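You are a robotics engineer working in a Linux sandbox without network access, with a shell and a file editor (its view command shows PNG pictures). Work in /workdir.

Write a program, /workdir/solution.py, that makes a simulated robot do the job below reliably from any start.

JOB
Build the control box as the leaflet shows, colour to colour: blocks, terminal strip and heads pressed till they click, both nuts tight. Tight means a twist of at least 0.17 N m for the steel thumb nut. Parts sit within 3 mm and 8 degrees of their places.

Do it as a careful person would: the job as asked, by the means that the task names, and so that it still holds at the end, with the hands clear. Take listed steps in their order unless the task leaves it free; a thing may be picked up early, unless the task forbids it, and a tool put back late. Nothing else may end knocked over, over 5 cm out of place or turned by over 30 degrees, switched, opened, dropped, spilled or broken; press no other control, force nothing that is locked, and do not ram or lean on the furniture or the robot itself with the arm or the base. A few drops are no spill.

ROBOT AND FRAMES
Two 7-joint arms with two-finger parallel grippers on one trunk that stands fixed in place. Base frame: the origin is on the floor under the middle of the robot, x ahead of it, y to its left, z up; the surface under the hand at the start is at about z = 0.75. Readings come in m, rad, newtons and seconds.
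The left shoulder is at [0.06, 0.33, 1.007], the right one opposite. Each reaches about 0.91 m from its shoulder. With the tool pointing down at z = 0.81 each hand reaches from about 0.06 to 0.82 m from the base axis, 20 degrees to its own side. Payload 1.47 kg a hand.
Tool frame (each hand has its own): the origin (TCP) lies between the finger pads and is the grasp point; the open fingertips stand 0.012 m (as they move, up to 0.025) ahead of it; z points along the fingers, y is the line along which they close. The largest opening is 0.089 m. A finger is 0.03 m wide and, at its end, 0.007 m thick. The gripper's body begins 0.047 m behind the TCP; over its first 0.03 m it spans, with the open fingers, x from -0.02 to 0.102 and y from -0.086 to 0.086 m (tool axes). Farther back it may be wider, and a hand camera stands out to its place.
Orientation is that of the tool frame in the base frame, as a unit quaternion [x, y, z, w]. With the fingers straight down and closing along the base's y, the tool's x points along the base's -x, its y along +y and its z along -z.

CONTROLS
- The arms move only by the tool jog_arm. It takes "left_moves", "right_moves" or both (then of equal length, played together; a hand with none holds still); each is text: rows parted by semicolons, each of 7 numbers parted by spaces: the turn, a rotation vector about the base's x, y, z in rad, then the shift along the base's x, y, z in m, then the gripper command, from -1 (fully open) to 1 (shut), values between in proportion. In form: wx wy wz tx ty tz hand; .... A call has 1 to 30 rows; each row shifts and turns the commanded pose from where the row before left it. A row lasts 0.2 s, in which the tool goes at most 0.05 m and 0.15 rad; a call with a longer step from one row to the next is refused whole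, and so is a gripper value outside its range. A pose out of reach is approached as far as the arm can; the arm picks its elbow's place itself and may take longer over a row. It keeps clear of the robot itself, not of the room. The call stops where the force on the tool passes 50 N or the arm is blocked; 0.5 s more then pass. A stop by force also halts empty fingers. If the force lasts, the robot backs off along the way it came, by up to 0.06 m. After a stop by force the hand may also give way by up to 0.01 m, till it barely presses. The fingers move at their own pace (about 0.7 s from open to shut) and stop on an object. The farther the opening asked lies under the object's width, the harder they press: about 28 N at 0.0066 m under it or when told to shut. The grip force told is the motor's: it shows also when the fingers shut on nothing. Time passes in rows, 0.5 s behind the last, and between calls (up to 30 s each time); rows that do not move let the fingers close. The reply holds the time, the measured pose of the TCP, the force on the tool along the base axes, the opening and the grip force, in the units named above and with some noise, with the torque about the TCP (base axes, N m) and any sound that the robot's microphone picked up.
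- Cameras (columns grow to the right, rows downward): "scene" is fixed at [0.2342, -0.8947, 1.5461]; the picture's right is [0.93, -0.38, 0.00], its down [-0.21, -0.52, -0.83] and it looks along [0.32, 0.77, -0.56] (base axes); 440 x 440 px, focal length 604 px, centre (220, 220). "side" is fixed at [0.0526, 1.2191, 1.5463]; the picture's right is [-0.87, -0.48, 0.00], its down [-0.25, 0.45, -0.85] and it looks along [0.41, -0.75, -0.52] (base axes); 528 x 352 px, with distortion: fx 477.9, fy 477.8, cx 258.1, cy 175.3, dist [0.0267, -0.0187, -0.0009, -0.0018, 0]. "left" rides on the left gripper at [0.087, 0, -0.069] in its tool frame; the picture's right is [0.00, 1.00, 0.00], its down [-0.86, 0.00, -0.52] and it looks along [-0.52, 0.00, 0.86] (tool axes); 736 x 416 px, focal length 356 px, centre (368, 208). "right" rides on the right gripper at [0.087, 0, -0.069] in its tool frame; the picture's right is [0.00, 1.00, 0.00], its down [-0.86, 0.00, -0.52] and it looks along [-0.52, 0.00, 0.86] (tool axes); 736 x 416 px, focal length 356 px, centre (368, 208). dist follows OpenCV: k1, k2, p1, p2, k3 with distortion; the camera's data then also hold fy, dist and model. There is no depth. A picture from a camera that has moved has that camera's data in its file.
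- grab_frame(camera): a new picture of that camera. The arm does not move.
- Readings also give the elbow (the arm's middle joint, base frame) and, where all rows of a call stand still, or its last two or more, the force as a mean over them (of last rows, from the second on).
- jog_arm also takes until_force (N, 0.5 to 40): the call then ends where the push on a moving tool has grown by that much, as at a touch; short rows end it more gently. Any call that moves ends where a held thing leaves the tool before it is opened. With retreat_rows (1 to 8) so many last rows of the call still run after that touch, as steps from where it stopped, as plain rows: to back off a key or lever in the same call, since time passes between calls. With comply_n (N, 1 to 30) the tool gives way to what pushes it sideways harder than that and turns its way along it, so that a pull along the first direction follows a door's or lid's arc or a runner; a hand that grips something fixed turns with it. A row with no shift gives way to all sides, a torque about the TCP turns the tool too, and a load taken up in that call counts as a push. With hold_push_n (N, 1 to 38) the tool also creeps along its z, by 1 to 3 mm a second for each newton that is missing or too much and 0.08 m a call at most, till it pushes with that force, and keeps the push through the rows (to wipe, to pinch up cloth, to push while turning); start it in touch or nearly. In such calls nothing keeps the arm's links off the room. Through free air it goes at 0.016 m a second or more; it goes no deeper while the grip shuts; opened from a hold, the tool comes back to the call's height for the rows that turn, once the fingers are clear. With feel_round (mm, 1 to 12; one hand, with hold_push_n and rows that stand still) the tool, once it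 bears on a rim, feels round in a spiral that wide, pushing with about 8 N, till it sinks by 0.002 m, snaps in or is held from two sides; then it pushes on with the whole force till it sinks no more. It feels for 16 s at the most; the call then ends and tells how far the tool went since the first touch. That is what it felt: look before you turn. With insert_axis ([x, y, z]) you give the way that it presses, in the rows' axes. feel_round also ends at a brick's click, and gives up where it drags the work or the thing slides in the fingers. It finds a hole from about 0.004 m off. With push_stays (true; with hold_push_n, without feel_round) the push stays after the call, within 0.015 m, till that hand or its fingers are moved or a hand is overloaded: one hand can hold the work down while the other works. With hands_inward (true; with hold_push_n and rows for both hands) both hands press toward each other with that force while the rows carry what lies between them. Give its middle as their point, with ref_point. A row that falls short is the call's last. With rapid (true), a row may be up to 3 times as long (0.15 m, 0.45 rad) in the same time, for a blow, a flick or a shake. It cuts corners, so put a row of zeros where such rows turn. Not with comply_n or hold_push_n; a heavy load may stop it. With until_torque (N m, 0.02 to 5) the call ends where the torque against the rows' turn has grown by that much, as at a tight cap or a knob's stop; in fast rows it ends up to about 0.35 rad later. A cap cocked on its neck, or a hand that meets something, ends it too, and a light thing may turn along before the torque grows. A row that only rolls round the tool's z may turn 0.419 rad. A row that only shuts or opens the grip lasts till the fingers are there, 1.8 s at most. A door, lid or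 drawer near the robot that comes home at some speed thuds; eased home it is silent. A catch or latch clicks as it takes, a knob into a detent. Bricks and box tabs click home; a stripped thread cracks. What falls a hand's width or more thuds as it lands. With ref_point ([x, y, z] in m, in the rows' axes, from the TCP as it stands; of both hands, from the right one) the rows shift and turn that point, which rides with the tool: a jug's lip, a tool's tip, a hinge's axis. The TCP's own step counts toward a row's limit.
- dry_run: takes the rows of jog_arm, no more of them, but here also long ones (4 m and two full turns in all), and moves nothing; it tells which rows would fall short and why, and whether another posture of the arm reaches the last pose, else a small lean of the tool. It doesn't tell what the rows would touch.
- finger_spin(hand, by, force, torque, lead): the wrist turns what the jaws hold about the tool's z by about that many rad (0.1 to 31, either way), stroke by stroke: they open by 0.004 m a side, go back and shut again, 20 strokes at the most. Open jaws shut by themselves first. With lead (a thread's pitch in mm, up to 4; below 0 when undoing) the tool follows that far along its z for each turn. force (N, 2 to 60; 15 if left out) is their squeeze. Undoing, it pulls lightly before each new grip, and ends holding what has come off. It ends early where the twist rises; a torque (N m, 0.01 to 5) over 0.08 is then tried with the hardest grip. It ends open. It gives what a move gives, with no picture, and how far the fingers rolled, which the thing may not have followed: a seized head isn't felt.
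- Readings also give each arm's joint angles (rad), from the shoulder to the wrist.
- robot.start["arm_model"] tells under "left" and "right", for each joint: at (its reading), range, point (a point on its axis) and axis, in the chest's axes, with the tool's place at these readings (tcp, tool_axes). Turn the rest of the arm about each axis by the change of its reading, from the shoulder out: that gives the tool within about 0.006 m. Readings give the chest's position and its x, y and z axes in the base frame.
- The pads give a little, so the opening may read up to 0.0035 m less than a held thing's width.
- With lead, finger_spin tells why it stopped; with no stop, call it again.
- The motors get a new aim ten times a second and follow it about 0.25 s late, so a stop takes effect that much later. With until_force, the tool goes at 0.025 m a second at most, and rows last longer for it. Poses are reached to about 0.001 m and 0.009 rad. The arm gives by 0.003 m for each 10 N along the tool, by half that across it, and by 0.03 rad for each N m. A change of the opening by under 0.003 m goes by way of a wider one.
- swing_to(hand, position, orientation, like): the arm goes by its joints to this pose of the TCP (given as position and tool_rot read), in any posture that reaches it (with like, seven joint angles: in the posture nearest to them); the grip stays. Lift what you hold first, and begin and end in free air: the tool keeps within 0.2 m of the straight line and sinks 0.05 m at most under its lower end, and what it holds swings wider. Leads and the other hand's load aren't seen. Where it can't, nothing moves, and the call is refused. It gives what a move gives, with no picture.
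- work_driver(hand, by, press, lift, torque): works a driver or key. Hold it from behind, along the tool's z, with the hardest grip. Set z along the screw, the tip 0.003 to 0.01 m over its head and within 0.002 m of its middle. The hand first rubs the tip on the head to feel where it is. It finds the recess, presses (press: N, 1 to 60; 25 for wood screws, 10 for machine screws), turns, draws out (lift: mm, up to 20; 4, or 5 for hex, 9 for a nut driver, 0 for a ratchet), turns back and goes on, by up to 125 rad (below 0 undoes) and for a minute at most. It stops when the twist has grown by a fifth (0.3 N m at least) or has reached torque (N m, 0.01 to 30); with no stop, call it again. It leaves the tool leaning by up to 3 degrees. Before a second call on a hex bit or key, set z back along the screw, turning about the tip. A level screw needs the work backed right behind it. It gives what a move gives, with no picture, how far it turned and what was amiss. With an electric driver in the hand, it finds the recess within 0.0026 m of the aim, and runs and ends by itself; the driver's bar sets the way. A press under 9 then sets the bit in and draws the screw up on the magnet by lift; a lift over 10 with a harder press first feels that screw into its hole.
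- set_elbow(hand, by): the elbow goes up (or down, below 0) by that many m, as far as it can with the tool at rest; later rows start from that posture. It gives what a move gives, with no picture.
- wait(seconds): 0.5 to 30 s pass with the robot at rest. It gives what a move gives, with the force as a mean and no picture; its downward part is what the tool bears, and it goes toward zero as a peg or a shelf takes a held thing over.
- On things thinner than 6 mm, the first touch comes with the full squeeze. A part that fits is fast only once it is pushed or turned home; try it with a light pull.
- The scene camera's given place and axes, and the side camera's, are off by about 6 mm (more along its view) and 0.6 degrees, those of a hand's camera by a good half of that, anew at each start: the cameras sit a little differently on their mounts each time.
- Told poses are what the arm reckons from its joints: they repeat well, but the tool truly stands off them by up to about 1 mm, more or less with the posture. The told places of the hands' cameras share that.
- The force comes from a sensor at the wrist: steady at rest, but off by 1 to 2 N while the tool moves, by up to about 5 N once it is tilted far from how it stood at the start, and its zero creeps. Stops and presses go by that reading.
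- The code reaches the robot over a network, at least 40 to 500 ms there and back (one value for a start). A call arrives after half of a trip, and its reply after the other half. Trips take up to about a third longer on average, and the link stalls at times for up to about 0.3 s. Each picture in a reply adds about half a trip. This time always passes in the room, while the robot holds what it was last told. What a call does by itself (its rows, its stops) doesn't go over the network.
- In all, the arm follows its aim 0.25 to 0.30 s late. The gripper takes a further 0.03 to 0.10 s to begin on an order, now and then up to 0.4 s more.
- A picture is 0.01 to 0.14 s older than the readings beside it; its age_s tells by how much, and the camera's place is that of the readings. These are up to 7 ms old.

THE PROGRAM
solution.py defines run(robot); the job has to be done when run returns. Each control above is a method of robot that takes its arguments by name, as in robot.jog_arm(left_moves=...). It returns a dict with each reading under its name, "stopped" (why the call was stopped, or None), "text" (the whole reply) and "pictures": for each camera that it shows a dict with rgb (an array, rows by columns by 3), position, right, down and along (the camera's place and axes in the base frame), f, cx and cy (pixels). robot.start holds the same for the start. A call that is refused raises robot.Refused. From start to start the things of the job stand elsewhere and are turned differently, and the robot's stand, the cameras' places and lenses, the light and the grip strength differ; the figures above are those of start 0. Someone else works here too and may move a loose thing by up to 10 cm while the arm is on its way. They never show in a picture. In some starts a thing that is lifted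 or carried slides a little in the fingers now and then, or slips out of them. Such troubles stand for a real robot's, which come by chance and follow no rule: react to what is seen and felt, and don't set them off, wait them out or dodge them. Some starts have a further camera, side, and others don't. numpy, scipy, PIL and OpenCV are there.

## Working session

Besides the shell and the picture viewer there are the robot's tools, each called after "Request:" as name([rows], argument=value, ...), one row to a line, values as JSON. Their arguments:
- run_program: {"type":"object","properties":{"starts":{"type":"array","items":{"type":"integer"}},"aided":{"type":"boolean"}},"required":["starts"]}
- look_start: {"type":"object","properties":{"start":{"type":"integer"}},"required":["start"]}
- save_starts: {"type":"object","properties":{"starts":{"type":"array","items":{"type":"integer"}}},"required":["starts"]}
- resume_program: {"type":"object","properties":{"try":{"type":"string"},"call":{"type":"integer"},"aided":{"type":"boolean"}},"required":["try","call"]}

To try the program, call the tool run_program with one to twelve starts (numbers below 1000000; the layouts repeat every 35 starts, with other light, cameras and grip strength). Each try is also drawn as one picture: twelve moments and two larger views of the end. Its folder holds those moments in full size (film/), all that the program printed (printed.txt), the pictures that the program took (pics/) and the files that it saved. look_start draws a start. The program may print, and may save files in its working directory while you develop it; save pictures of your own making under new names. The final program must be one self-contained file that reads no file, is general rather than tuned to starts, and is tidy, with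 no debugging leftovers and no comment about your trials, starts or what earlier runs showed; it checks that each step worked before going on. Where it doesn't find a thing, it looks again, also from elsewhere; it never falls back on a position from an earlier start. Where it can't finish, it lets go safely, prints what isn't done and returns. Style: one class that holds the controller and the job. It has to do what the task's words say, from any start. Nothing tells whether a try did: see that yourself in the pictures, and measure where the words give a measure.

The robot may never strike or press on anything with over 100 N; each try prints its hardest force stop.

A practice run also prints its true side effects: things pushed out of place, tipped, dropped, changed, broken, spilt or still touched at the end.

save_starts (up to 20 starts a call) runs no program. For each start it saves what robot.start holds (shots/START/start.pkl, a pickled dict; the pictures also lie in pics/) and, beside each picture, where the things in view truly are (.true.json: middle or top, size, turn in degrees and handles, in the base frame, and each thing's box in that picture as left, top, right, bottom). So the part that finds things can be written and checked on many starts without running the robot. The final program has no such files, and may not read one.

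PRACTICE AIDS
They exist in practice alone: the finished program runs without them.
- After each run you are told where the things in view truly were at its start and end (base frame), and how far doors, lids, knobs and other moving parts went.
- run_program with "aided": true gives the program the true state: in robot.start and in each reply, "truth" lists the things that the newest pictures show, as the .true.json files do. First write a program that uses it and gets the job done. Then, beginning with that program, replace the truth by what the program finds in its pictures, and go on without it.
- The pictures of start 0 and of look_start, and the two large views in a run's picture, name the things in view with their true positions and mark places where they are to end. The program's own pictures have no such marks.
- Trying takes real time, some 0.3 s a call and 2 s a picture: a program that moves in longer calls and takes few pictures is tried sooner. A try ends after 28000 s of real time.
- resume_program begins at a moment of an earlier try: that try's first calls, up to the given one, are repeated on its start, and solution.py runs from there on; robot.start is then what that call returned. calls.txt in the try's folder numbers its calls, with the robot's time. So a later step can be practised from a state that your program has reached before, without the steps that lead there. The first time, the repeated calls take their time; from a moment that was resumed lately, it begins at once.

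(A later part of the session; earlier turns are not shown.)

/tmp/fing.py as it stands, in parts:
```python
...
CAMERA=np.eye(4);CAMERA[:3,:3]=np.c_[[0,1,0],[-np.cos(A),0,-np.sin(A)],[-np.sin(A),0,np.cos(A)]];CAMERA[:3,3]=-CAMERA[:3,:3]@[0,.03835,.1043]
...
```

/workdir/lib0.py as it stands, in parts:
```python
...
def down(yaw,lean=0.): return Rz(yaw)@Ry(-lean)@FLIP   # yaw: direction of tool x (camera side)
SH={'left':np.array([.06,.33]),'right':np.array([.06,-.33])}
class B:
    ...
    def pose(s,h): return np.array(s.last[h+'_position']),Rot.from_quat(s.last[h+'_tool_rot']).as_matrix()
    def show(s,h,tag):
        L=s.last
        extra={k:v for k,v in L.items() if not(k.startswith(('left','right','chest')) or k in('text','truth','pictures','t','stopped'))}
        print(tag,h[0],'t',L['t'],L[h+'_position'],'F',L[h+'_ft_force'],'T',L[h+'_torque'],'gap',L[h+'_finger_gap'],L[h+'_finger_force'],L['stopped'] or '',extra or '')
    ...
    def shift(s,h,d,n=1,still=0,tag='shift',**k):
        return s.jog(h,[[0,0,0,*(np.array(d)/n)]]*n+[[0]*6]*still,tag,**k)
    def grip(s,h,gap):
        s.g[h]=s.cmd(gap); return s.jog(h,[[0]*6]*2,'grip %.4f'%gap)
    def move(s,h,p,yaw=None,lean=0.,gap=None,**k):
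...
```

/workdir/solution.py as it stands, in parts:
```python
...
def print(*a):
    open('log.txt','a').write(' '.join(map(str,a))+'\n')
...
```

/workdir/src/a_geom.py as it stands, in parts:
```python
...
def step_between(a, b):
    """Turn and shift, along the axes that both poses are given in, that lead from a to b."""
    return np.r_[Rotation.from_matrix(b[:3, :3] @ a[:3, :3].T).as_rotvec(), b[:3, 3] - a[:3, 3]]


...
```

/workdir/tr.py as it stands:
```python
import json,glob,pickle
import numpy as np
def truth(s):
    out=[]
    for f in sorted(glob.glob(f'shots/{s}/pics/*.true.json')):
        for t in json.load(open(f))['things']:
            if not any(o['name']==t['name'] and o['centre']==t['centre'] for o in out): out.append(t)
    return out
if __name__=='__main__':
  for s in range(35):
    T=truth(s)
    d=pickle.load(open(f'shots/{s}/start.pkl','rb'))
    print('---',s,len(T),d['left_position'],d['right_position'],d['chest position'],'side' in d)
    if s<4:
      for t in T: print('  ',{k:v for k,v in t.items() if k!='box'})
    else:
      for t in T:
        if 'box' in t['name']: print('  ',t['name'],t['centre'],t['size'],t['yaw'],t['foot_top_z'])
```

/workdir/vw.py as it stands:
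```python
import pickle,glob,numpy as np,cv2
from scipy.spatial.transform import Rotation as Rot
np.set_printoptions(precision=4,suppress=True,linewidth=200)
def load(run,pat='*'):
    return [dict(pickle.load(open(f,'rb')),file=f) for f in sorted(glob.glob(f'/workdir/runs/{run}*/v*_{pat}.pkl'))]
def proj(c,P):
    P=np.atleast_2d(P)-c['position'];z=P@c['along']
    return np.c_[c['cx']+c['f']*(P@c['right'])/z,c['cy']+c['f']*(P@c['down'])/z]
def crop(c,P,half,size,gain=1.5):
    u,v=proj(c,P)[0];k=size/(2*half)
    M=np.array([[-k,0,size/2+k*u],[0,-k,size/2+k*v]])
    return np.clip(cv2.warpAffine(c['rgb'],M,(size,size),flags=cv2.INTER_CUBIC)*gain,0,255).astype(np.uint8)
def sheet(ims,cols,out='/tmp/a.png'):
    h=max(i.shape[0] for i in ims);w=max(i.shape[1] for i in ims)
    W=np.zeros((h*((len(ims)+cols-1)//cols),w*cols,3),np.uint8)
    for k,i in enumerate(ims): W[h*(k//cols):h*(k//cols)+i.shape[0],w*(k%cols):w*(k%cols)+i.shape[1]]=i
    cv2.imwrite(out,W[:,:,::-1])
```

View /workdir/start0/pics/000_scene.png

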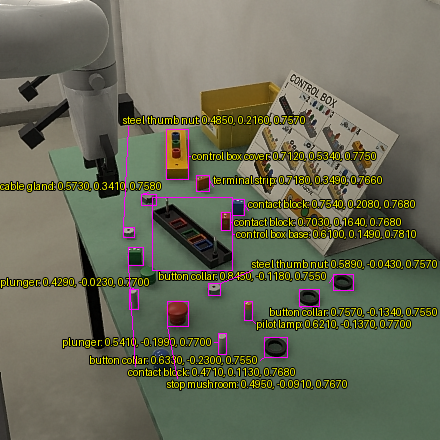

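```bash
cd /workdir && python -c "
from tr import *
for s in (2,5,20,22):
    print('---',s)
    for t in truth(s): print('  ',t['name'],t['centre'],t['size'],t['yaw'])
"; ls runs pics; cat solution.py | tail -40
```

```text
--- 2
   control box base [0.542, -0.048, 0.781] [0.24, 0.058, 0.063] 87.0
   cable gland [0.522, 0.109, 0.758] [0.033, 0.022, 0.016] 76.0
   control box cover [0.567, 0.424, 0.775] [0.24, 0.058, 0.05] -155.0
   button collar [0.662, -0.298, 0.755] [0.04, 0.04, 0.01] -117.0
   plunger [0.404, -0.126, 0.77] [0.014, 0.014, 0.04] -57.0
   button collar [0.656, -0.112, 0.755] [0.04, 0.04, 0.01] -163.0
   plunger [0.379, -0.198, 0.77] [0.014, 0.014, 0.04] 152.0
   button collar [0.449, -0.009, 0.755] [0.04, 0.04, 0.01] 14.0
   pilot lamp [0.543, -0.256, 0.77] [0.014, 0.014, 0.04] -71.0
   contact block [0.598, 0.192, 0.768] [0.02, 0.028, 0.036] -15.0
   contact block [0.514, 0.252, 0.768] [0.02, 0.028, 0.036] -148.0
   contact block [0.674, 0.241, 0.768] [0.02, 0.028, 0.036] -123.0
   terminal strip [0.376, -0.003, 0.766] [0.014, 0.032, 0.032] 50.0
   steel thumb nut [0.739, -0.161, 0.757] [0.024, 0.024, 0.015] 125.0
   steel thumb nut [0.432, 0.104, 0.757] [0.024, 0.024, 0.015] 22.0
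   stop mushroom [0.442, -0.31, 0.767] [0.04, 0.04, 0.034] -11.0
--- 5
   control box base [0.467, 0.101, 0.781] [0.24, 0.058, 0.063] 92.0
   cable gland [0.465, 0.348, 0.758] [0.033, 0.022, 0.016] -111.0
   control box cover [0.586, 0.34, 0.775] [0.24, 0.058, 0.05] -101.0
   button collar [0.65, -0.033, 0.755] [0.04, 0.04, 0.01] -77.0
   plunger [0.631, -0.187, 0.77] [0.014, 0.014, 0.04] 97.0
   button collar [0.36, 0.034, 0.755] [0.04, 0.04, 0.01] -122.0
   plunger [0.34, -0.144, 0.77] [0.014, 0.014, 0.04] -45.0
   button collar [0.684, -0.134, 0.755] [0.04, 0.04, 0.01] 128.0
   pilot lamp [0.402, 0.117, 0.77] [0.014, 0.014, 0.04] 1.0
   contact block [0.438, 0.277, 0.768] [0.02, 0.028, 0.036] 18.0
   contact block [0.449, 0.513, 0.768] [0.02, 0.028, 0.036] -86.0
   contact block [0.453, 0.402, 0.768] [0.02, 0.028, 0.036] -174.0
   terminal strip [0.358, 0.161, 0.766] [0.014, 0.032, 0.032] -131.0
   steel thumb nut [0.474, -0.087, 0.757] [0.024, 0.024, 0.015] -47.0
   steel thumb nut [0.487, -0.178, 0.757] [0.024, 0.024, 0.015] -41.0
   stop mushroom [0.679, 0.155, 0.767] [0.04, 0.04, 0.034] -2.0
--- 20
   control box base [0.519, -0.03, 0.781] [0.24, 0.058, 0.063] -89.0
   cable gland [0.345, 0.268, 0.758] [0.033, 0.022, 0.016] 57.0
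   control box cover [0.453, 0.267, 0.775] [0.24, 0.058, 0.05] 85.0
   button collar [0.596, -0.227, 0.755] [0.04, 0.04, 0.01] -145.0
   plunger [0.48, -0.222, 0.77] [0.014, 0.014, 0.04] -107.0
   button collar [0.694, -0.435, 0.755] [0.04, 0.04, 0.01] -32.0
   plunger [0.602, -0.057, 0.77] [0.014, 0.014, 0.04] 42.0
   button collar [0.619, -0.11, 0.755] [0.04, 0.04, 0.01] -90.0
   pilot lamp [0.41, -0.203, 0.77] [0.014, 0.014, 0.04] 131.0
   contact block [0.696, 0.218, 0.768] [0.02, 0.028, 0.036] 176.0
   contact block [0.371, 0.201, 0.768] [0.02, 0.028, 0.036] -110.0
   contact block [0.338, -0.111, 0.768] [0.02, 0.028, 0.036] 69.0
   terminal strip [0.34, 0.032, 0.766] [0.014, 0.032, 0.032] 71.0
   steel thumb nut [0.564, -0.307, 0.757] [0.024, 0.024, 0.015] -154.0
   steel thumb nut [0.666, -0.294, 0.757] [0.024, 0.024, 0.015] -178.0
   stop mushroom [0.406, -0.089, 0.767] [0.04, 0.04, 0.034] 124.0
--- 22
   control box base [0.394, 0.136, 0.781] [0.24, 0.058, 0.063] 178.0
   cable gland [0.563, 0.372, 0.758] [0.033, 0.022, 0.016] 6.0
   control box cover [0.495, 0.562, 0.775] [0.24, 0.058, 0.05] -169.0
   button collar [0.531, -0.038, 0.755] [0.04, 0.04, 0.01] 16.0
   plunger [0.382, 0.21, 0.77] [0.014, 0.014, 0.04] -174.0
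   button collar [0.422, 0.033, 0.755] [0.04, 0.04, 0.01] 148.0
   plunger [0.365, -0.229, 0.77] [0.014, 0.014, 0.04] -137.0
   button collar [0.298, -0.113, 0.755] [0.04, 0.04, 0.01] -141.0
   pilot lamp [0.363, -0.189, 0.77] [0.014, 0.014, 0.04] 85.0
   contact block [0.54, 0.421, 0.768] [0.02, 0.028, 0.036] 12.0
   contact block [0.562, 0.132, 0.768] [0.02, 0.028, 0.036] 76.0
   contact block [0.289, 0.267, 0.768] [0.02, 0.028, 0.036] -85.0
   terminal strip [0.453, 0.212, 0.766] [0.014, 0.032, 0.032] -41.0
   steel thumb nut [0.467, -0.23, 0.757] [0.024, 0.024, 0.015] -82.0
   steel thumb nut [0.563, -0.13, 0.757] [0.024, 0.024, 0.015] 6.0
   stop mushroom [0.343, 0.058, 0.767] [0.04, 0.04, 0.034] 34.0
pics:

runs:
003_start0
004_start0
005_start20
005_start22
005_start27
005_start5
        e0=Rot.from_matrix(down(y0).T@R0).as_rotvec(); e1=Rot.from_matrix(down(0).T@down(0,lean)).as_rotvec()
        n=max(1,int(np.ceil(max((abs(y1-y0)+np.linalg.norm(e1-e0))/0.14,np.linalg.norm(p-p0)/0.045))))
        Rs=[down(y0+(y1-y0)*i/n)@rot(e0+(e1-e0)*i/n) for i in range(n+1)]
        rows=[[*Rot.from_matrix(Rs[i+1]@Rs[i].T).as_rotvec(),*((p-p0)/n)] for i in range(n)]+[[0]*6]
        for i in range(0,len(rows),30): s.jog(h,rows[i:i+30],'move %s'%p,**k)
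        print('    q',s.last[h+'_joint angles'],'rot err',Rot.from_matrix(s.pose(h)[1]@Rs[-1].T).as_rotvec())
        return s.last
    def snap(s,h,tag):
        r=s.r.grab_frame(camera=h); c=r['pictures'][h]
        pickle.dump(dict(cam=c,hand=h,tag=tag,read={k:v for k,v in s.last.items() if k not in('pictures','text')},truth=r.get('truth')),open('v%03d_%s.pkl'%(s.n,tag),'wb')); s.n+=1
        return c
LOG=[]
def print(*a):
    open('log.txt','a').write(' '.join(map(str,a))+'\n')
def run(robot):
    b=B(robot)
    base=[t for t in robot.start['truth'] if t['name']=='control box base'][0]
    c=np.array(base['centre'])
    def swing(h,az,r,z,j7=0):
        sg=1 if h=='right' else -1
        p=[*(SH[h]+r*np.array([np.cos(az),np.sin(az)])),z]
        b.last=robot.swing_to(hand=h,position=[float(v) for v in p],orientation=[float(v) for v in Rot.from_matrix(down(az+j7)).as_quat()],like=[sg*az,0,0,2.0,0,1.15,-sg*j7])
        b.show(h,'swing %s'%np.array(p));print(b.last[h+'_joint angles'])
    swing('left',0.9,0.42,1.05);swing('right',-0.9,0.42,1.05)
    for h,sg in(('left',1),('right',-1)):
        az=np.arctan2(*(c[:2]-SH[h])[::-1])
        for j7,z,lean,gap,off in [(-2.4,.88,0,.089,0),(-1.6,.88,-.3,.06,0),(-.8,.87,0,.03,.03),(0,.9,.5,.089,.0),(.1,.99,0,.01,.0),(.8,.87,0,.045,0.03),(1.6,.88,.3,.02,0),(2.4,.88,0,.075,0)]:
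            y=az+j7
            b.move(h,[c[0]-off*np.cos(y),c[1]-off*np.sin(y),z],y,lean,gap)
            for i in range(1 if j7>-2 else 3): b.last=robot.wait(seconds=1.0 if j7>-2 else .5);b.show(h,'wait')
            b.snap(h,'base')
        b.move(h,[*(SH[h]+[.4,0]),1.05],0,0,.089)
        if abs(c[0]-.467)<.002:
          for yaw,lean,rr in [(0,0,(.12,.16,.2,.7,.71,.72,.73,.74)),(0,.3,(.76,.77,.78,.79,.8)),(0,.6,(.82,.83,.84,.85)),(0,.95,(.4,.5,.84,.85,.86,.87,.88)),(2.8,-.3,(.77,.78,.79)),(0,-.5,(.3,.5,.55,.6)),(1.57,1.0,(.3,.45,.55)),(2.8,1.0,(.25,.3,.4))]:
            for r in rr:
              p,R=b.pose(h);d=np.array([.06+r,SH[h][1],.77])-p;w=Rot.from_matrix(down(yaw,lean)@down(yaw).T).as_rotvec()
              rows='0 0 %f 0 0 0 -1;%f %f %f %f %f %f -1;0 0 0 0 0 -0.06 -1'%(yaw,*w,d[0],d[1],d[2]+.06)
              print(h,yaw,lean,r,robot.dry_run(**{h+'_moves':rows})['text'])
        swing(h,.9*sg,0.42,1.05)
    robot.grab_frame(camera='scene')
```

```bash
cd /workdir && cp /tmp/dims.py /tmp/dims2.py /tmp/fing.py /tmp/fing2.py /tmp/m0.pkl pics/ 2>/dev/null; cat > lib1.py <<'EOF'
def print(*a):
    open('log.txt','a').write(' '.join(map(str,a))+'\n')
def tipz(gap): return 0.025+np.sqrt(.055**2-(gap/2-.009)**2)-.055
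class E(B):
    def swing(s,h,az,r,z,j7=0):
        sg=1 if h=='right' else -1
        p=[*(SH[h]+r*np.array([np.cos(az),np.sin(az)])),z]
        s.last=s.r.swing_to(hand=h,position=[float(v) for v in p],orientation=[float(v) for v in Rot.from_matrix(down(az+j7)).as_quat()],like=[sg*az,0,0,2.0,0,1.15,-sg*j7])
        s.show(h,'swing')
    def az(s,h,p): return np.arctan2(*(np.array(p[:2])-SH[h])[::-1])
    def best(s,h,p,yaw):
        a=s.az(h,p); return a+(yaw-a+np.pi/2)%np.pi-np.pi/2
    def truth(s,h,tag,name):
        r=s.r.grab_frame(camera=h); c=r['pictures'][h]
        pickle.dump(dict(cam=c,hand=h,tag=tag,read={k:v for k,v in s.last.items() if k not in('pictures','text')},truth=r.get('truth')),open('v%03d_%s.pkl'%(s.n,tag),'wb')); s.n+=1
        p=s.pose(h)[0];T=r['truth']
        for t in T:
            if t['name']=='control box base' or (t['name']==name and np.linalg.norm(p[:2]-t['centre'][:2])<.03): print('   TRUTH',tag,t['name'],t['centre'],t['yaw'],t.get('tilt'),t.get('foot_top_z'))
    def pick(s,h,name,xy,yaw,w,tip,cmd=0.0):
        s.move(h,[*xy,.88],yaw,0,w+.014)
        s.move(h,[*xy,.75+tip+tipz(w)+.02],yaw)
        s.move(h,[*xy,.75+tip+tipz(w)],yaw,until_force=8)
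        s.grip(h,cmd)
        s.move(h,[*xy,.88],yaw)
        s.truth(h,'held',name)
    def place(s,h,name,xy,yaw,w,tip,z,above,push=30,openby=.007):
        Z=.75+z+tip+tipz(w)
        s.move(h,[*xy,.89],yaw)
        s.move(h,[*xy,Z+above],yaw);s.move(h,[*xy,Z+above],yaw)
        s.truth(h,'over',name)
        print('   seat z',Z)
        r=s.shift(h,[0,0,-above-.004],int(above/.003)+1,until_force=4);print(r['text'][-400:] if s.n<3 else '')
        for f in push:
            r=s.shift(h,[0,0,0],6,hold_push_n=f);print('   ',f,[l for l in r['text'].split('\n') if not l.startswith(('left','right','chest','t:'))])
        s.truth(h,'pushed',name)
        s.grip(h,w+openby)
        s.move(h,[*xy,.89],yaw)
        s.truth(h,'done',name)
EOF
cat lib0.py lib1.py > solution.py; cat >> solution.py <<'EOF'
def run(robot):
    b=E(robot);h='left'
    b.swing('right',-0.9,0.42,1.05);b.swing('left',0,.5,1.0)
    c=np.array([.519,-.03]);Y=np.radians(-89);ax=np.array([np.cos(Y),np.sin(Y)])
    # fingertip height
    for gap in (0.0,0.028,0.06):
        b.move(h,[.55,.42,.80],0,0,gap)
        b.shift(h,[0,0,-.04],20,until_force=3);b.shift(h,[0,0,0],3)
        for i in range(3): b.shift(h,[0,0,.001],1,3)
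        b.shift(h,[0,0,.02],1,1)
    b.move(h,[.55,.42,.9],0,0)
    for name,xy,yaw,w,sx in (('contact block',[.696,.218],176,.028,-.052),('contact block',[.371,.201],-110,.028,0),('contact block',[.338,-.111],69,.028,.052),('terminal strip',[.34,.032],71,.032,.026)):
        b.pick(h,name,xy,b.best(h,xy,np.radians(yaw)),w,.013)
        q=c+ax*sx
        b.place(h,name,q,b.best(h,q,Y),w,.013,.004,.036,(8,15,22,30))
EOF
```

```text
(no output)
```

Request:
run_program(starts=[20], aided=true)

```text
start 20: the program ran to its end; ended at 163 s after 100 calls; force stops 0; side effects: none; picture: runs/006_start20/film.png
truly, at the start (base frame, m): control box base middle [0.519, -0.03, 0.781], turned -89.0 degrees; cable gland middle [0.345, 0.268, 0.758], turned 57.0 degrees; control box cover middle [0.453, 0.267, 0.775], turned 85.0 degrees; button collar middle [0.596, -0.227, 0.755], turned -145.0 degrees; plunger middle [0.48, -0.222, 0.77], turned -107.0 degrees; button collar middle [0.694, -0.435, 0.755], turned -32.0 degrees; plunger middle [0.602, -0.057, 0.77], turned 42.0 degrees; button collar middle [0.619, -0.11, 0.755], turned -90.0 degrees; pilot lamp middle [0.41, -0.203, 0.77], turned 131.0 degrees; contact block middle [0.696, 0.218, 0.768], turned 176.0 degrees; contact block middle [0.371, 0.201, 0.768], turned -110.0 degrees; contact block middle [0.338, -0.111, 0.768], turned 69.0 degrees; terminal strip middle [0.34, 0.032, 0.766], turned 71.0 degrees; steel thumb nut middle [0.564, -0.307, 0.757], turned -154.0 degrees; steel thumb nut middle [0.666, -0.294, 0.757], turned -178.0 degrees; stop mushroom middle [0.406, -0.089, 0.767], turned 124.0 degrees
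truly, at the end (base frame, m): control box base middle [0.52, -0.03, 0.781], turned -89.0 degrees; cable gland middle [0.345, 0.268, 0.758], turned 57.0 degrees; control box cover middle [0.453, 0.267, 0.775], turned 85.0 degrees; button collar middle [0.596, -0.227, 0.755], turned -145.0 degrees; plunger middle [0.48, -0.222, 0.77], turned -107.0 degrees; button collar middle [0.694, -0.435, 0.755], turned -32.0 degrees; plunger middle [0.602, -0.057, 0.77], turned 42.0 degrees; button collar middle [0.619, -0.11, 0.755], turned -90.0 degrees; pilot lamp middle [0.41, -0.203, 0.77], turned 131.0 degrees; contact block middle [0.519, 0.022, 0.776], turned 91.0 degrees; contact block middle [0.52, -0.03, 0.776], turned -89.0 degrees; contact block middle [0.52, -0.082, 0.776], turned 92.0 degrees; terminal strip middle [0.52, -0.056, 0.774], turned 91.0 degrees; steel thumb nut middle [0.564, -0.307, 0.757], turned -154.0 degrees; steel thumb nut middle [0.666, -0.294, 0.757], turned -178.0 degrees; stop mushroom middle [0.406, -0.089, 0.767], turned 124.0 degrees
```

```bash
cd /workdir && grep -v '^    q' runs/006_start20/log.txt | cut -c1-260 | head -62; echo ...;  grep -v '^    q' runs/006_start20/log.txt | cut -c1-200 | tail -22
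```

```text
swing r t 4.0 [0.3208, -0.6591, 1.0499] F [-0.2, -0.1, 0.0] T [0.02, -0.02, 0.0] gap 0.0888 0.0  
swing l t 7.7 [0.5597, 0.3305, 0.9998] F [-0.1, 0.1, 0.2] T [-0.02, -0.02, 0.0] gap 0.0888 0.2  
move [0.55 0.42 0.8 ] l t 9.6 [0.5505, 0.4197, 0.7994] F [-0.2, -0.2, 0.4] T [0.02, -0.04, 0.0] gap 0.0 22.8  
shift l t 13.3 [0.5507, 0.4193, 0.7741] F [-0.1, -0.1, 0.3] T [0.02, 0.0, 0.0] gap 0.0 22.4 stopped in row 15 (left hand): the force on the tool changed by as much as was asked; the commanded pose now lies on the row's line, as far along as the tool got {'stop
shift l t 14.7 [0.5508, 0.4193, 0.7741] F [0.0, 0.1, 0.5] T [-0.02, 0.02, 0.0] gap 0.0 23.0  
shift l t 16.3 [0.5507, 0.419, 0.7752] F [-0.3, 0.0, 0.2] T [-0.01, -0.05, 0.0] gap 0.0 23.2  
shift l t 17.9 [0.5507, 0.419, 0.776] F [-0.1, -0.1, 0.2] T [0.01, -0.02, 0.0] gap 0.0 22.7  
shift l t 19.4 [0.5507, 0.4191, 0.7771] F [-0.3, -0.2, 0.1] T [0.02, -0.05, 0.0] gap 0.0 22.6  
shift l t 20.6 [0.551, 0.4196, 0.7969] F [-0.1, -0.1, -0.1] T [0.01, -0.02, 0.0] gap 0.0 22.6  
move [0.55 0.42 0.8 ] l t 21.8 [0.5491, 0.4198, 0.8] F [0.0, -0.1, -0.1] T [0.01, 0.0, -0.01] gap 0.0281 0.0  
shift l t 25.4 [0.5496, 0.4196, 0.7749] F [0.1, -0.1, -0.1] T [0.01, 0.01, 0.0] gap 0.0281 0.1 stopped in row 15 (left hand): the force on the tool changed by as much as was asked; the commanded pose now lies on the row's line, as far along as the tool got {'s
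shift l t 26.8 [0.5496, 0.4196, 0.7749] F [-0.2, -0.2, 0.2] T [0.02, -0.03, 0.0] gap 0.0281 0.1  
shift l t 28.4 [0.5495, 0.4194, 0.7756] F [-0.1, -0.3, 0.2] T [0.05, -0.03, 0.0] gap 0.0281 0.1  
shift l t 29.9 [0.5497, 0.4197, 0.7768] F [-0.3, -0.1, 0.1] T [0.01, -0.04, 0.0] gap 0.0281 0.1  
shift l t 31.5 [0.5497, 0.4196, 0.7778] F [0.0, 0.2, 0.0] T [-0.03, -0.01, 0.0] gap 0.0281 0.1  
shift l t 32.7 [0.55, 0.42, 0.7974] F [-0.1, 0.0, 0.1] T [0.0, -0.02, 0.0] gap 0.0281 0.0  
move [0.55 0.42 0.8 ] l t 33.9 [0.5498, 0.4198, 0.8006] F [-0.1, -0.2, 0.0] T [0.03, -0.03, 0.0] gap 0.0601 0.0  
shift l t 37.9 [0.5494, 0.4201, 0.7706] F [-0.1, 0.0, 0.5] T [-0.01, -0.03, 0.0] gap 0.0601 0.2 stopped in row 17 (left hand): the force on the tool changed by as much as was asked; the commanded pose now lies on the row's line, as far along as the tool got {'
shift l t 39.3 [0.5494, 0.4201, 0.7706] F [0.0, 0.0, 0.7] T [-0.01, -0.01, 0.01] gap 0.0601 0.1  
shift l t 40.8 [0.5493, 0.4201, 0.7718] F [0.1, -0.3, 0.1] T [0.04, 0.0, 0.0] gap 0.0601 0.0  
shift l t 42.4 [0.5493, 0.4201, 0.7728] F [-0.2, -0.1, 0.1] T [0.02, -0.04, 0.0] gap 0.0601 0.1  
shift l t 44.0 [0.5491, 0.4202, 0.7737] F [-0.3, -0.2, 0.0] T [0.03, -0.05, 0.0] gap 0.0601 0.0  
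shift l t 45.2 [0.5487, 0.4202, 0.7941] F [-0.1, -0.2, 0.0] T [0.03, -0.01, 0.0] gap 0.0601 0.1  
move [0.55 0.42 0.9 ] l t 46.7 [0.5507, 0.4197, 0.8995] F [0.0, -0.3, 0.2] T [0.04, -0.01, 0.0] gap 0.0601 0.1  
move [0.696 0.218 0.88 ] l t 48.9 [0.6956, 0.2175, 0.8801] F [0.2, -0.2, 0.0] T [0.04, 0.02, -0.01] gap 0.0419 0.0  
move [0.696  0.218  0.8078] l t 50.3 [0.6958, 0.2187, 0.8075] F [-0.3, 0.0, 0.2] T [0.0, -0.06, 0.0] gap 0.0419 0.1  
move [0.696  0.218  0.7878] l t 52.0 [0.6978, 0.2174, 0.7917] F [-3.0, 0.0, 4.8] T [-0.03, -0.68, 0.01] gap 0.0419 0.0  
grip 0.0000 l t 53.4 [0.6977, 0.2174, 0.7918] F [-2.5, 0.1, 4.7] T [-0.06, -0.64, 0.04] gap 0.0281 28.5  
move [0.696 0.218 0.88 ] l t 54.8 [0.6947, 0.2188, 0.8766] F [-0.2, -0.1, -0.1] T [0.02, -0.04, 0.0] gap 0.0281 27.3  
   TRUTH held control box base [0.519, -0.03, 0.781] -89.0 0 [0.75, 0.813]
   TRUTH held contact block [0.692, 0.219, 0.853] 176.0 2 [0.834, 0.871]
move [0.5181 0.022  0.89  ] l t 58.3 [0.5177, 0.0214, 0.8897] F [-0.4, -0.4, 0.2] T [0.06, -0.07, 0.0] gap 0.0281 27.8  
move [0.5181 0.022  0.8278] l t 59.7 [0.518, 0.0224, 0.8278] F [0.0, -0.2, -0.1] T [0.04, -0.01, 0.0] gap 0.0281 28.0  
move [0.5181 0.022  0.8278] l t 60.8 [0.5183, 0.0218, 0.828] F [-0.1, 0.1, -0.1] T [-0.02, -0.01, 0.0] gap 0.0281 27.9  
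   TRUTH over control box base [0.519, -0.03, 0.781] -89.0 0 [0.75, 0.813]
   TRUTH over contact block [0.519, 0.025, 0.804] 91.0 1 [0.786, 0.822]
   seat z 0.7917722557505166
shift l t 63.5 [0.5187, 0.0218, 0.8079] F [-0.2, 0.1, 0.2] T [0.0, -0.03, 0.0] gap 0.0281 28.3 stopped in row 8 (left hand): the force on the tool changed by as much as was asked; the commanded pose now lies on the row's line, as far along as the tool got {'st
, 2.018, -0.009, 1.325, 0.005]
right_elbow: [0.0529, -0.3259, 1.3049]
left joints allow a turn about the tool's z of: [2.618, -4.538]
chest position: [0.0001, -0.0001, 1.0069]
chest axes: [[1.0, 0.0, 0.0], [0.0, 1.0, 0.0], [0.0, 0.0, 1.0]]
stopped in row 8 (left hand): the force on the tool changed by as much as was asked; the commanded pose now lies on the row's line, as far along as the tool got
shift l t 65.5 [0.5188, 0.0204, 0.8068] F [-2.8, 0.2, 6.7] T [0.07, -0.02, 0.01] gap 0.0281 28.2  
    8 []
shift l t 67.5 [0.5174, 0.019, 0.7997] F [-2.2, -2.7, 3.9] T [-0.18, 0.11, -0.02] gap 0.0281 27.7  {'heard': 'snap'}
    15 ['heard: snap']
shift l t 69.5 [0.5175, 0.0189, 0.7996] F [-9.2, 3.4, 21.4] T [0.03, 0.31, 0.02] gap 0.0281 28.1  
    22 []
shift l t 71.4 [0.5174, 0.0186, 0.7985] F [-12.9, 5.7, 29.7] T [0.21, 0.34, -0.02] gap 0.0281 27.4  
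    30 []
   TRUTH pushed control box base [0.519, -0.03, 0.781] -89.0 0 [0.75, 0.813]
   TRUTH pushed contact block [0.518, 0.022, 0.776] 91.0 0 [0.758, 0.794]
grip 0.0350 l t 74.0 [0.5171, 0.019, 0.7986] F [-0.3, -0.1, 0.0] T [0.03, -0.05, 0.0] gap 0.0347 0.0  
move [0.5181 0.022  0.89  ] l t 75.6 [0.5193, 0.0244, 0.8744] F [0.0, 0.0, -0.1] T [0.02, 0.0, 0.0] gap 0.0347 0.0  
   TRUTH done control box base [0.519, -0.029, 0.781] -89.0 0 [0.75, 0.813]
   TRUTH done contact block [0.518, 0.023, 0.776] 91.0 0 [0.758, 0.794]
move [0.371 0.201 0.88 ] l t 78.1 [0.3706, 0.2012, 0.8792] F [-0.1, -0.1, 0.0] T [0.02, -0.03, 0.0] gap 0.0419 0.0  
move [0.371  0.201  0.8078] l t 79.5 [0.371, 0.2012, 0.8078] F [-0.2, -0.1, 0.2] T [0.03, -0.04, 0.0] gap 0.0419 0.1  
move [0.371  0.201  0.7878] l t 81.2 [0.3711, 0.2006, 0.788] F [-0.2, 0.1, -0.1] T [-0.01, -0.04, 0.0] gap 0.0419 0.1  
grip 0.0000 l t 82.6 [0.3712, 0.2005, 0.7882] F [0.0, 0.2, 0.1] T [-0.02, -0.03, 0.0] gap 0.0281 28.5  
...
move [ 0.5195 -0.056   0.89  ] l t 144.3 [0.5197, -0.0555, 0.889] F [-0.3, -0.2, 0.3] T [0.04, -0.04, 0.0] gap 0.032 27.9  
move [ 0.5195 -0.056   0.8276] l t 145.7 [0.5195, -0.0562, 0.828] F [-0.3, 0.4, -0.5] T [-0.05, -0.05, 0.01] gap 0.032 27.2  
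move [ 0.5195 -0.056   0.8276] l t 146.9 [0.5194, -0.0562, 0.8279] F [-0.3, -0.1, -0.4] T [0.02, -0.05, 0.01] gap 0.032 27.3  
   TRUTH over control box base [0.52, -0.03, 0.781] -89.0 0 [0.75, 0.813]
   TRUTH over terminal strip [0.52, -0.056, 0.806] 91.0 0 [0.79, 0.822]
   seat z 0.7915527267879434
shift l t 150.2 [0.5194, -0.0557, 0.7965] F [0.1, 0.1, -0.3] T [-0.04, -0.05, 0.0] gap 0.032 27.6 stopped in row 11 (left hand): the force on the tool changed by as much as was asked; the commanded po

shift l t 152.2 [0.5194, -0.0557, 0.7965] F [-3.1, 3.2, 7.1] T [0.05, 0.07, 0.0] gap 0.032 27.4  
    8 []
shift l t 154.2 [0.5195, -0.0557, 0.7965] F [-6.1, 6.0, 13.8] T [0.12, 0.17, 0.0] gap 0.032 27.7  
    15 []
shift l t 156.1 [0.5195, -0.0558, 0.7965] F [-9.7, 9.8, 22.5] T [0.16, 0.32, 0.02] gap 0.032 28.1  
    22 []
shift l t 158.1 [0.5194, -0.0573, 0.7929] F [-10.4, 9.7, 27.5] T [0.23, 0.35, 0.01] gap 0.032 28.1  
    30 []
   TRUTH pushed control box base [0.52, -0.03, 0.781] -89.0 0 [0.75, 0.813]
   TRUTH pushed terminal strip [0.52, -0.056, 0.774] 91.0 0 [0.758, 0.79]
grip 0.0390 l t 160.7 [0.5193, -0.0573, 0.7926] F [0.1, -0.2, -1.1] T [-0.03, 0.0, -0.01] gap 0.0383 0.1  
move [ 0.5195 -0.056   0.89  ] l t 162.2 [0.5193, -0.0551, 0.8744] F [-0.1, 0.2, -0.1] T [-0.03, -0.02, 0.0] gap 0.0389 0.0  
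   TRUTH done control box base [0.52, -0.03, 0.781] -89.0 0 [0.75, 0.813]
   TRUTH done terminal strip [0.52, -0.056, 0.774] 91.0 0 [0.758, 0.79]
```

```bash
cd /workdir && grep -v '^    q' runs/006_start20/log.txt | sed 's/stopped in row.*got/STOP/' | cut -c1-220 | sed -n '63,200p' | grep -E '^shift|TRUTH (over|pushed|held) (contact|term)'; python -c "
import pickle,numpy as np
np.set_printoptions(precision=2,suppress=True)
exec(open('/tmp/fing.py').read().split('if __name__')[0])
for m in pickle.load(open('/tmp/m0.pkl','rb')): print(step_between(CAMERA,CAMERA@m)*1000)
"; python - <<'EOF'
import pickle
d=pickle.load(open('/workdir/shots/20/start.pkl','rb'));print(d['arm_model']);print(d['text'])
EOF
```

```text
   TRUTH held contact block [0.372, 0.202, 0.859] -109.0 0 [0.841, 0.877]
   TRUTH over contact block [0.52, -0.03, 0.808] -88.0 0 [0.79, 0.826]
shift l t 92.4 [0.5192, -0.0302, 0.8028] F [-0.6, -0.5, -0.1] T [0.07, -0.04, -0.01] gap 0.0281 27.8 STOP"}
shift l t 94.4 [0.5188, -0.031, 0.8025] F [-4.3, 1.2, 7.8] T [0.05, 0.07, -0.05] gap 0.0281 27.8  
shift l t 96.4 [0.5186, -0.031, 0.8022] F [-7.1, 4.4, 14.9] T [0.1, 0.2, -0.1] gap 0.0281 28.1  
shift l t 98.3 [0.5192, -0.0311, 0.7952] F [-9.9, 6.9, 23.3] T [0.2, 0.31, 0.11] gap 0.0281 28.4  {'heard': 'snap'}
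shift l t 100.3 [0.5191, -0.0314, 0.7937] F [-12.0, 8.5, 28.7] T [0.23, 0.34, 0.06] gap 0.0281 28.1  
   TRUTH pushed contact block [0.52, -0.03, 0.776] -89.0 0 [0.758, 0.794]
   TRUTH held contact block [0.34, -0.111, 0.861] 69.0 1 [0.843, 0.879]
   TRUTH over contact block [0.521, -0.081, 0.808] 92.0 1 [0.79, 0.826]
shift l t 121.4 [0.5201, -0.0829, 0.7959] F [-0.1, -0.6, 0.5] T [0.08, -0.05, 0.0] gap 0.0281 27.9 STOP"}
shift l t 123.4 [0.52, -0.0829, 0.7959] F [-2.8, 0.8, 7.8] T [0.07, 0.12, -0.03] gap 0.0281 27.8  
shift l t 125.4 [0.5201, -0.0829, 0.7959] F [-5.9, 3.9, 14.3] T [0.16, 0.18, 0.01] gap 0.0281 27.2  
shift l t 127.3 [0.5201, -0.083, 0.7958] F [-9.4, 7.3, 22.2] T [0.24, 0.25, 0.07] gap 0.0281 27.6  
shift l t 129.3 [0.5201, -0.084, 0.7929] F [-11.7, 9.6, 28.0] T [0.23, 0.35, 0.1] gap 0.0281 28.0  
   TRUTH pushed contact block [0.521, -0.082, 0.776] 92.0 0 [0.758, 0.794]
   TRUTH held terminal strip [0.341, 0.031, 0.858] 71.0 0 [0.842, 0.874]
   TRUTH over terminal strip [0.52, -0.056, 0.806] 91.0 0 [0.79, 0.822]
shift l t 150.2 [0.5194, -0.0557, 0.7965] F [0.1, 0.1, -0.3] T [-0.04, -0.05, 0.0] gap 0.032 27.6 STOP"}
shift l t 152.2 [0.5194, -0.0557, 0.7965] F [-3.1, 3.2, 7.1] T [0.05, 0.07, 0.0] gap 0.032 27.4  
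shift l t 154.2 [0.5195, -0.0557, 0.7965] F [-6.1, 6.0, 13.8] T [0.12, 0.17, 0.0] gap 0.032 27.7  
shift l t 156.1 [0.5195, -0.0558, 0.7965] F [-9.7, 9.8, 22.5] T [0.16, 0.32, 0.02] gap 0.032 28.1  
shift l t 158.1 [0.5194, -0.0573, 0.7929] F [-10.4, 9.7, 27.5] T [0.23, 0.35, 0.01] gap 0.032 28.1  
   TRUTH pushed terminal strip [0.52, -0.056, 0.774] 91.0 0 [0.758, 0.79]
[[ 0.     -0.8559 -0.5172  0.0868]
 [ 1.      0.      0.      0.    ]
 [ 0.     -0.5172  0.8559 -0.0694]
 [ 0.      0.      0.      1.    ]]
[ 5.8515  1.3406 -5.3429  2.441   1.0643  4.1545]
[-1.0631 -0.8833 -6.373   3.319   1.2495 -2.2709]
[-4.1806  4.6167 -7.1755  2.0191 -0.5691  4.6345]
[-8.7041  1.5407 -4.4297  2.8236 -0.7595 -1.9401]
[ 4.6464 -4.3034  5.7043  2.5358  2.3252  0.6974]
[ 0.4985 -4.5222  0.8932  2.2653  1.2097  4.0005]
[ 2.7301 -2.9558 -2.5266  1.0865  0.4384  5.5582]
[ 0.9152 -5.2808 -1.0188  0.8892 -4.7132  3.8944]
{'left': {'at': [0.73566, -0.23928, -0.06789, 1.93697, -0.01676, 1.44548, -2.47104], 'range': [[-3.05433, 3.05433], [-2.02458, 2.05949], [-3.05433, 3.05433], [-0.05236, 3.15905], [-3.05433, 3.05433], [-1.65806, 3.10669], [-3.05433, 3.05433]], 'point': [[0.06, 0.33, 0.0], [0.06, 0.33, 0.0], [0.0085, 0.3766, 0.2846], [0.0486, 0.3451, 0.2971], [0.323, 0.1285, 0.3305], [0.323, 0.1285, 0.3305], [0.3824, 0.0814, 0.2333]], 'axis': [[0.0, 0.0, -1.0], [0.6711, 0.7414, 0.0], [0.1757, -0.1591, -0.9715], [0.6207, 0.7839, -0.0161], [-0.7764, 0.6173, 0.1269], [0.6224, 0.7827, 0.0006], [0.0012, -0.0017, 1.0]], 'slides': [False, False, False, False, False, False, False], 'tcp': [0.3822, 0.0816, 0.0835], 'tool_axes': [[-1.0, 0.0012, 0.0012], [0.0012, 1.0, 0.0016], [-0.0012, 0.0017, -1.0]]}, 'right': {'at': [1.18839, -0.52604, -0.92764, 2.16176, -0.42569, 1.33675, -2.70386], 'range': [[-3.05433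, 3.05433], [-2.02458, 2.05949], [-3.05433, 3.05433], [-0.05236, 3.15905], [-3.05433, 3.05433], [-1.65806, 3.10669], [-3.05433, 3.05433]], 'point': [[0.06, -0.33, 0.0], [0.06, -0.33, 0.0], [0.0051, -0.4665, 0.2534], [0.0542, -0.4569, 0.2692], [0.3845, -0.3382, 0.2585], [0.3845, -0.3382, 0.2585], [0.4534, -0.306, 0.1615]], 'axis': [[0.0, 0.0, 1.0], [-0.9278, 0.3731, 0.0], [-0.1874, -0.4659, 0.8648], [-0.2983, 0.8658, 0.4018], [0.8816, 0.4113, -0.2318], [-0.4228, 0.9062, 0.0001], [0.0001, 0.0002, -1.0]], 'slides': [False, False, False, False, False, False, False], 'tcp': [0.4534, -0.306, 0.0117], 'tool_axes': [[-1.0, 0.0012, -0.0001], [0.0012, 1.0, 0.0002], [0.0001, 0.0002, -1.0]]}}
t: 0.0
left_position: [0.3821, 0.0817, 1.0905]
left_tool_rot: [0.001, 1.0, 0.001, -0.001]
left_ft_force: [0.0, 0.0, 0.0]
left_torque: [0.0, 0.0, 0.0]
left_finger_gap: 0.0888
left_finger_force: 0.0
left_joint angles: [0.737, -0.239, -0.068, 1.937, -0.017, 1.445, -2.471]
left_elbow: [0.0489, 0.345, 1.304]
right_position: [0.4536, -0.3062, 1.0187]
right_tool_rot: [0.001, 1.0, 0.0, 0.0]
right_ft_force: [0.0, 0.0, 0.0]
right_torque: [0.0, 0.0, 0.0]
right_finger_gap: 0.0888
right_finger_force: 0.0
right_joint angles: [1.189, -0.525, -0.927, 2.162, -0.426, 1.337, -2.704]
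right_elbow: [0.0539, -0.4571, 1.2759]
chest position: [0.0001, -0.0001, 1.0069]
chest axes: [[1.0, -0.0002, 0.0], [0.0002, 1.0, 0.0], [0.0, 0.0, 1.0]]
```

```bash
cd /workdir && python -c "
from vw import *
V=load('006')
sheet([np.clip(V[i]['cam']['rgb'][::-1,::-1]*1.3,0,255).astype(np.uint8) for i in (4,5,6,13,14,15)],2)"
```

```text
(no output)
```

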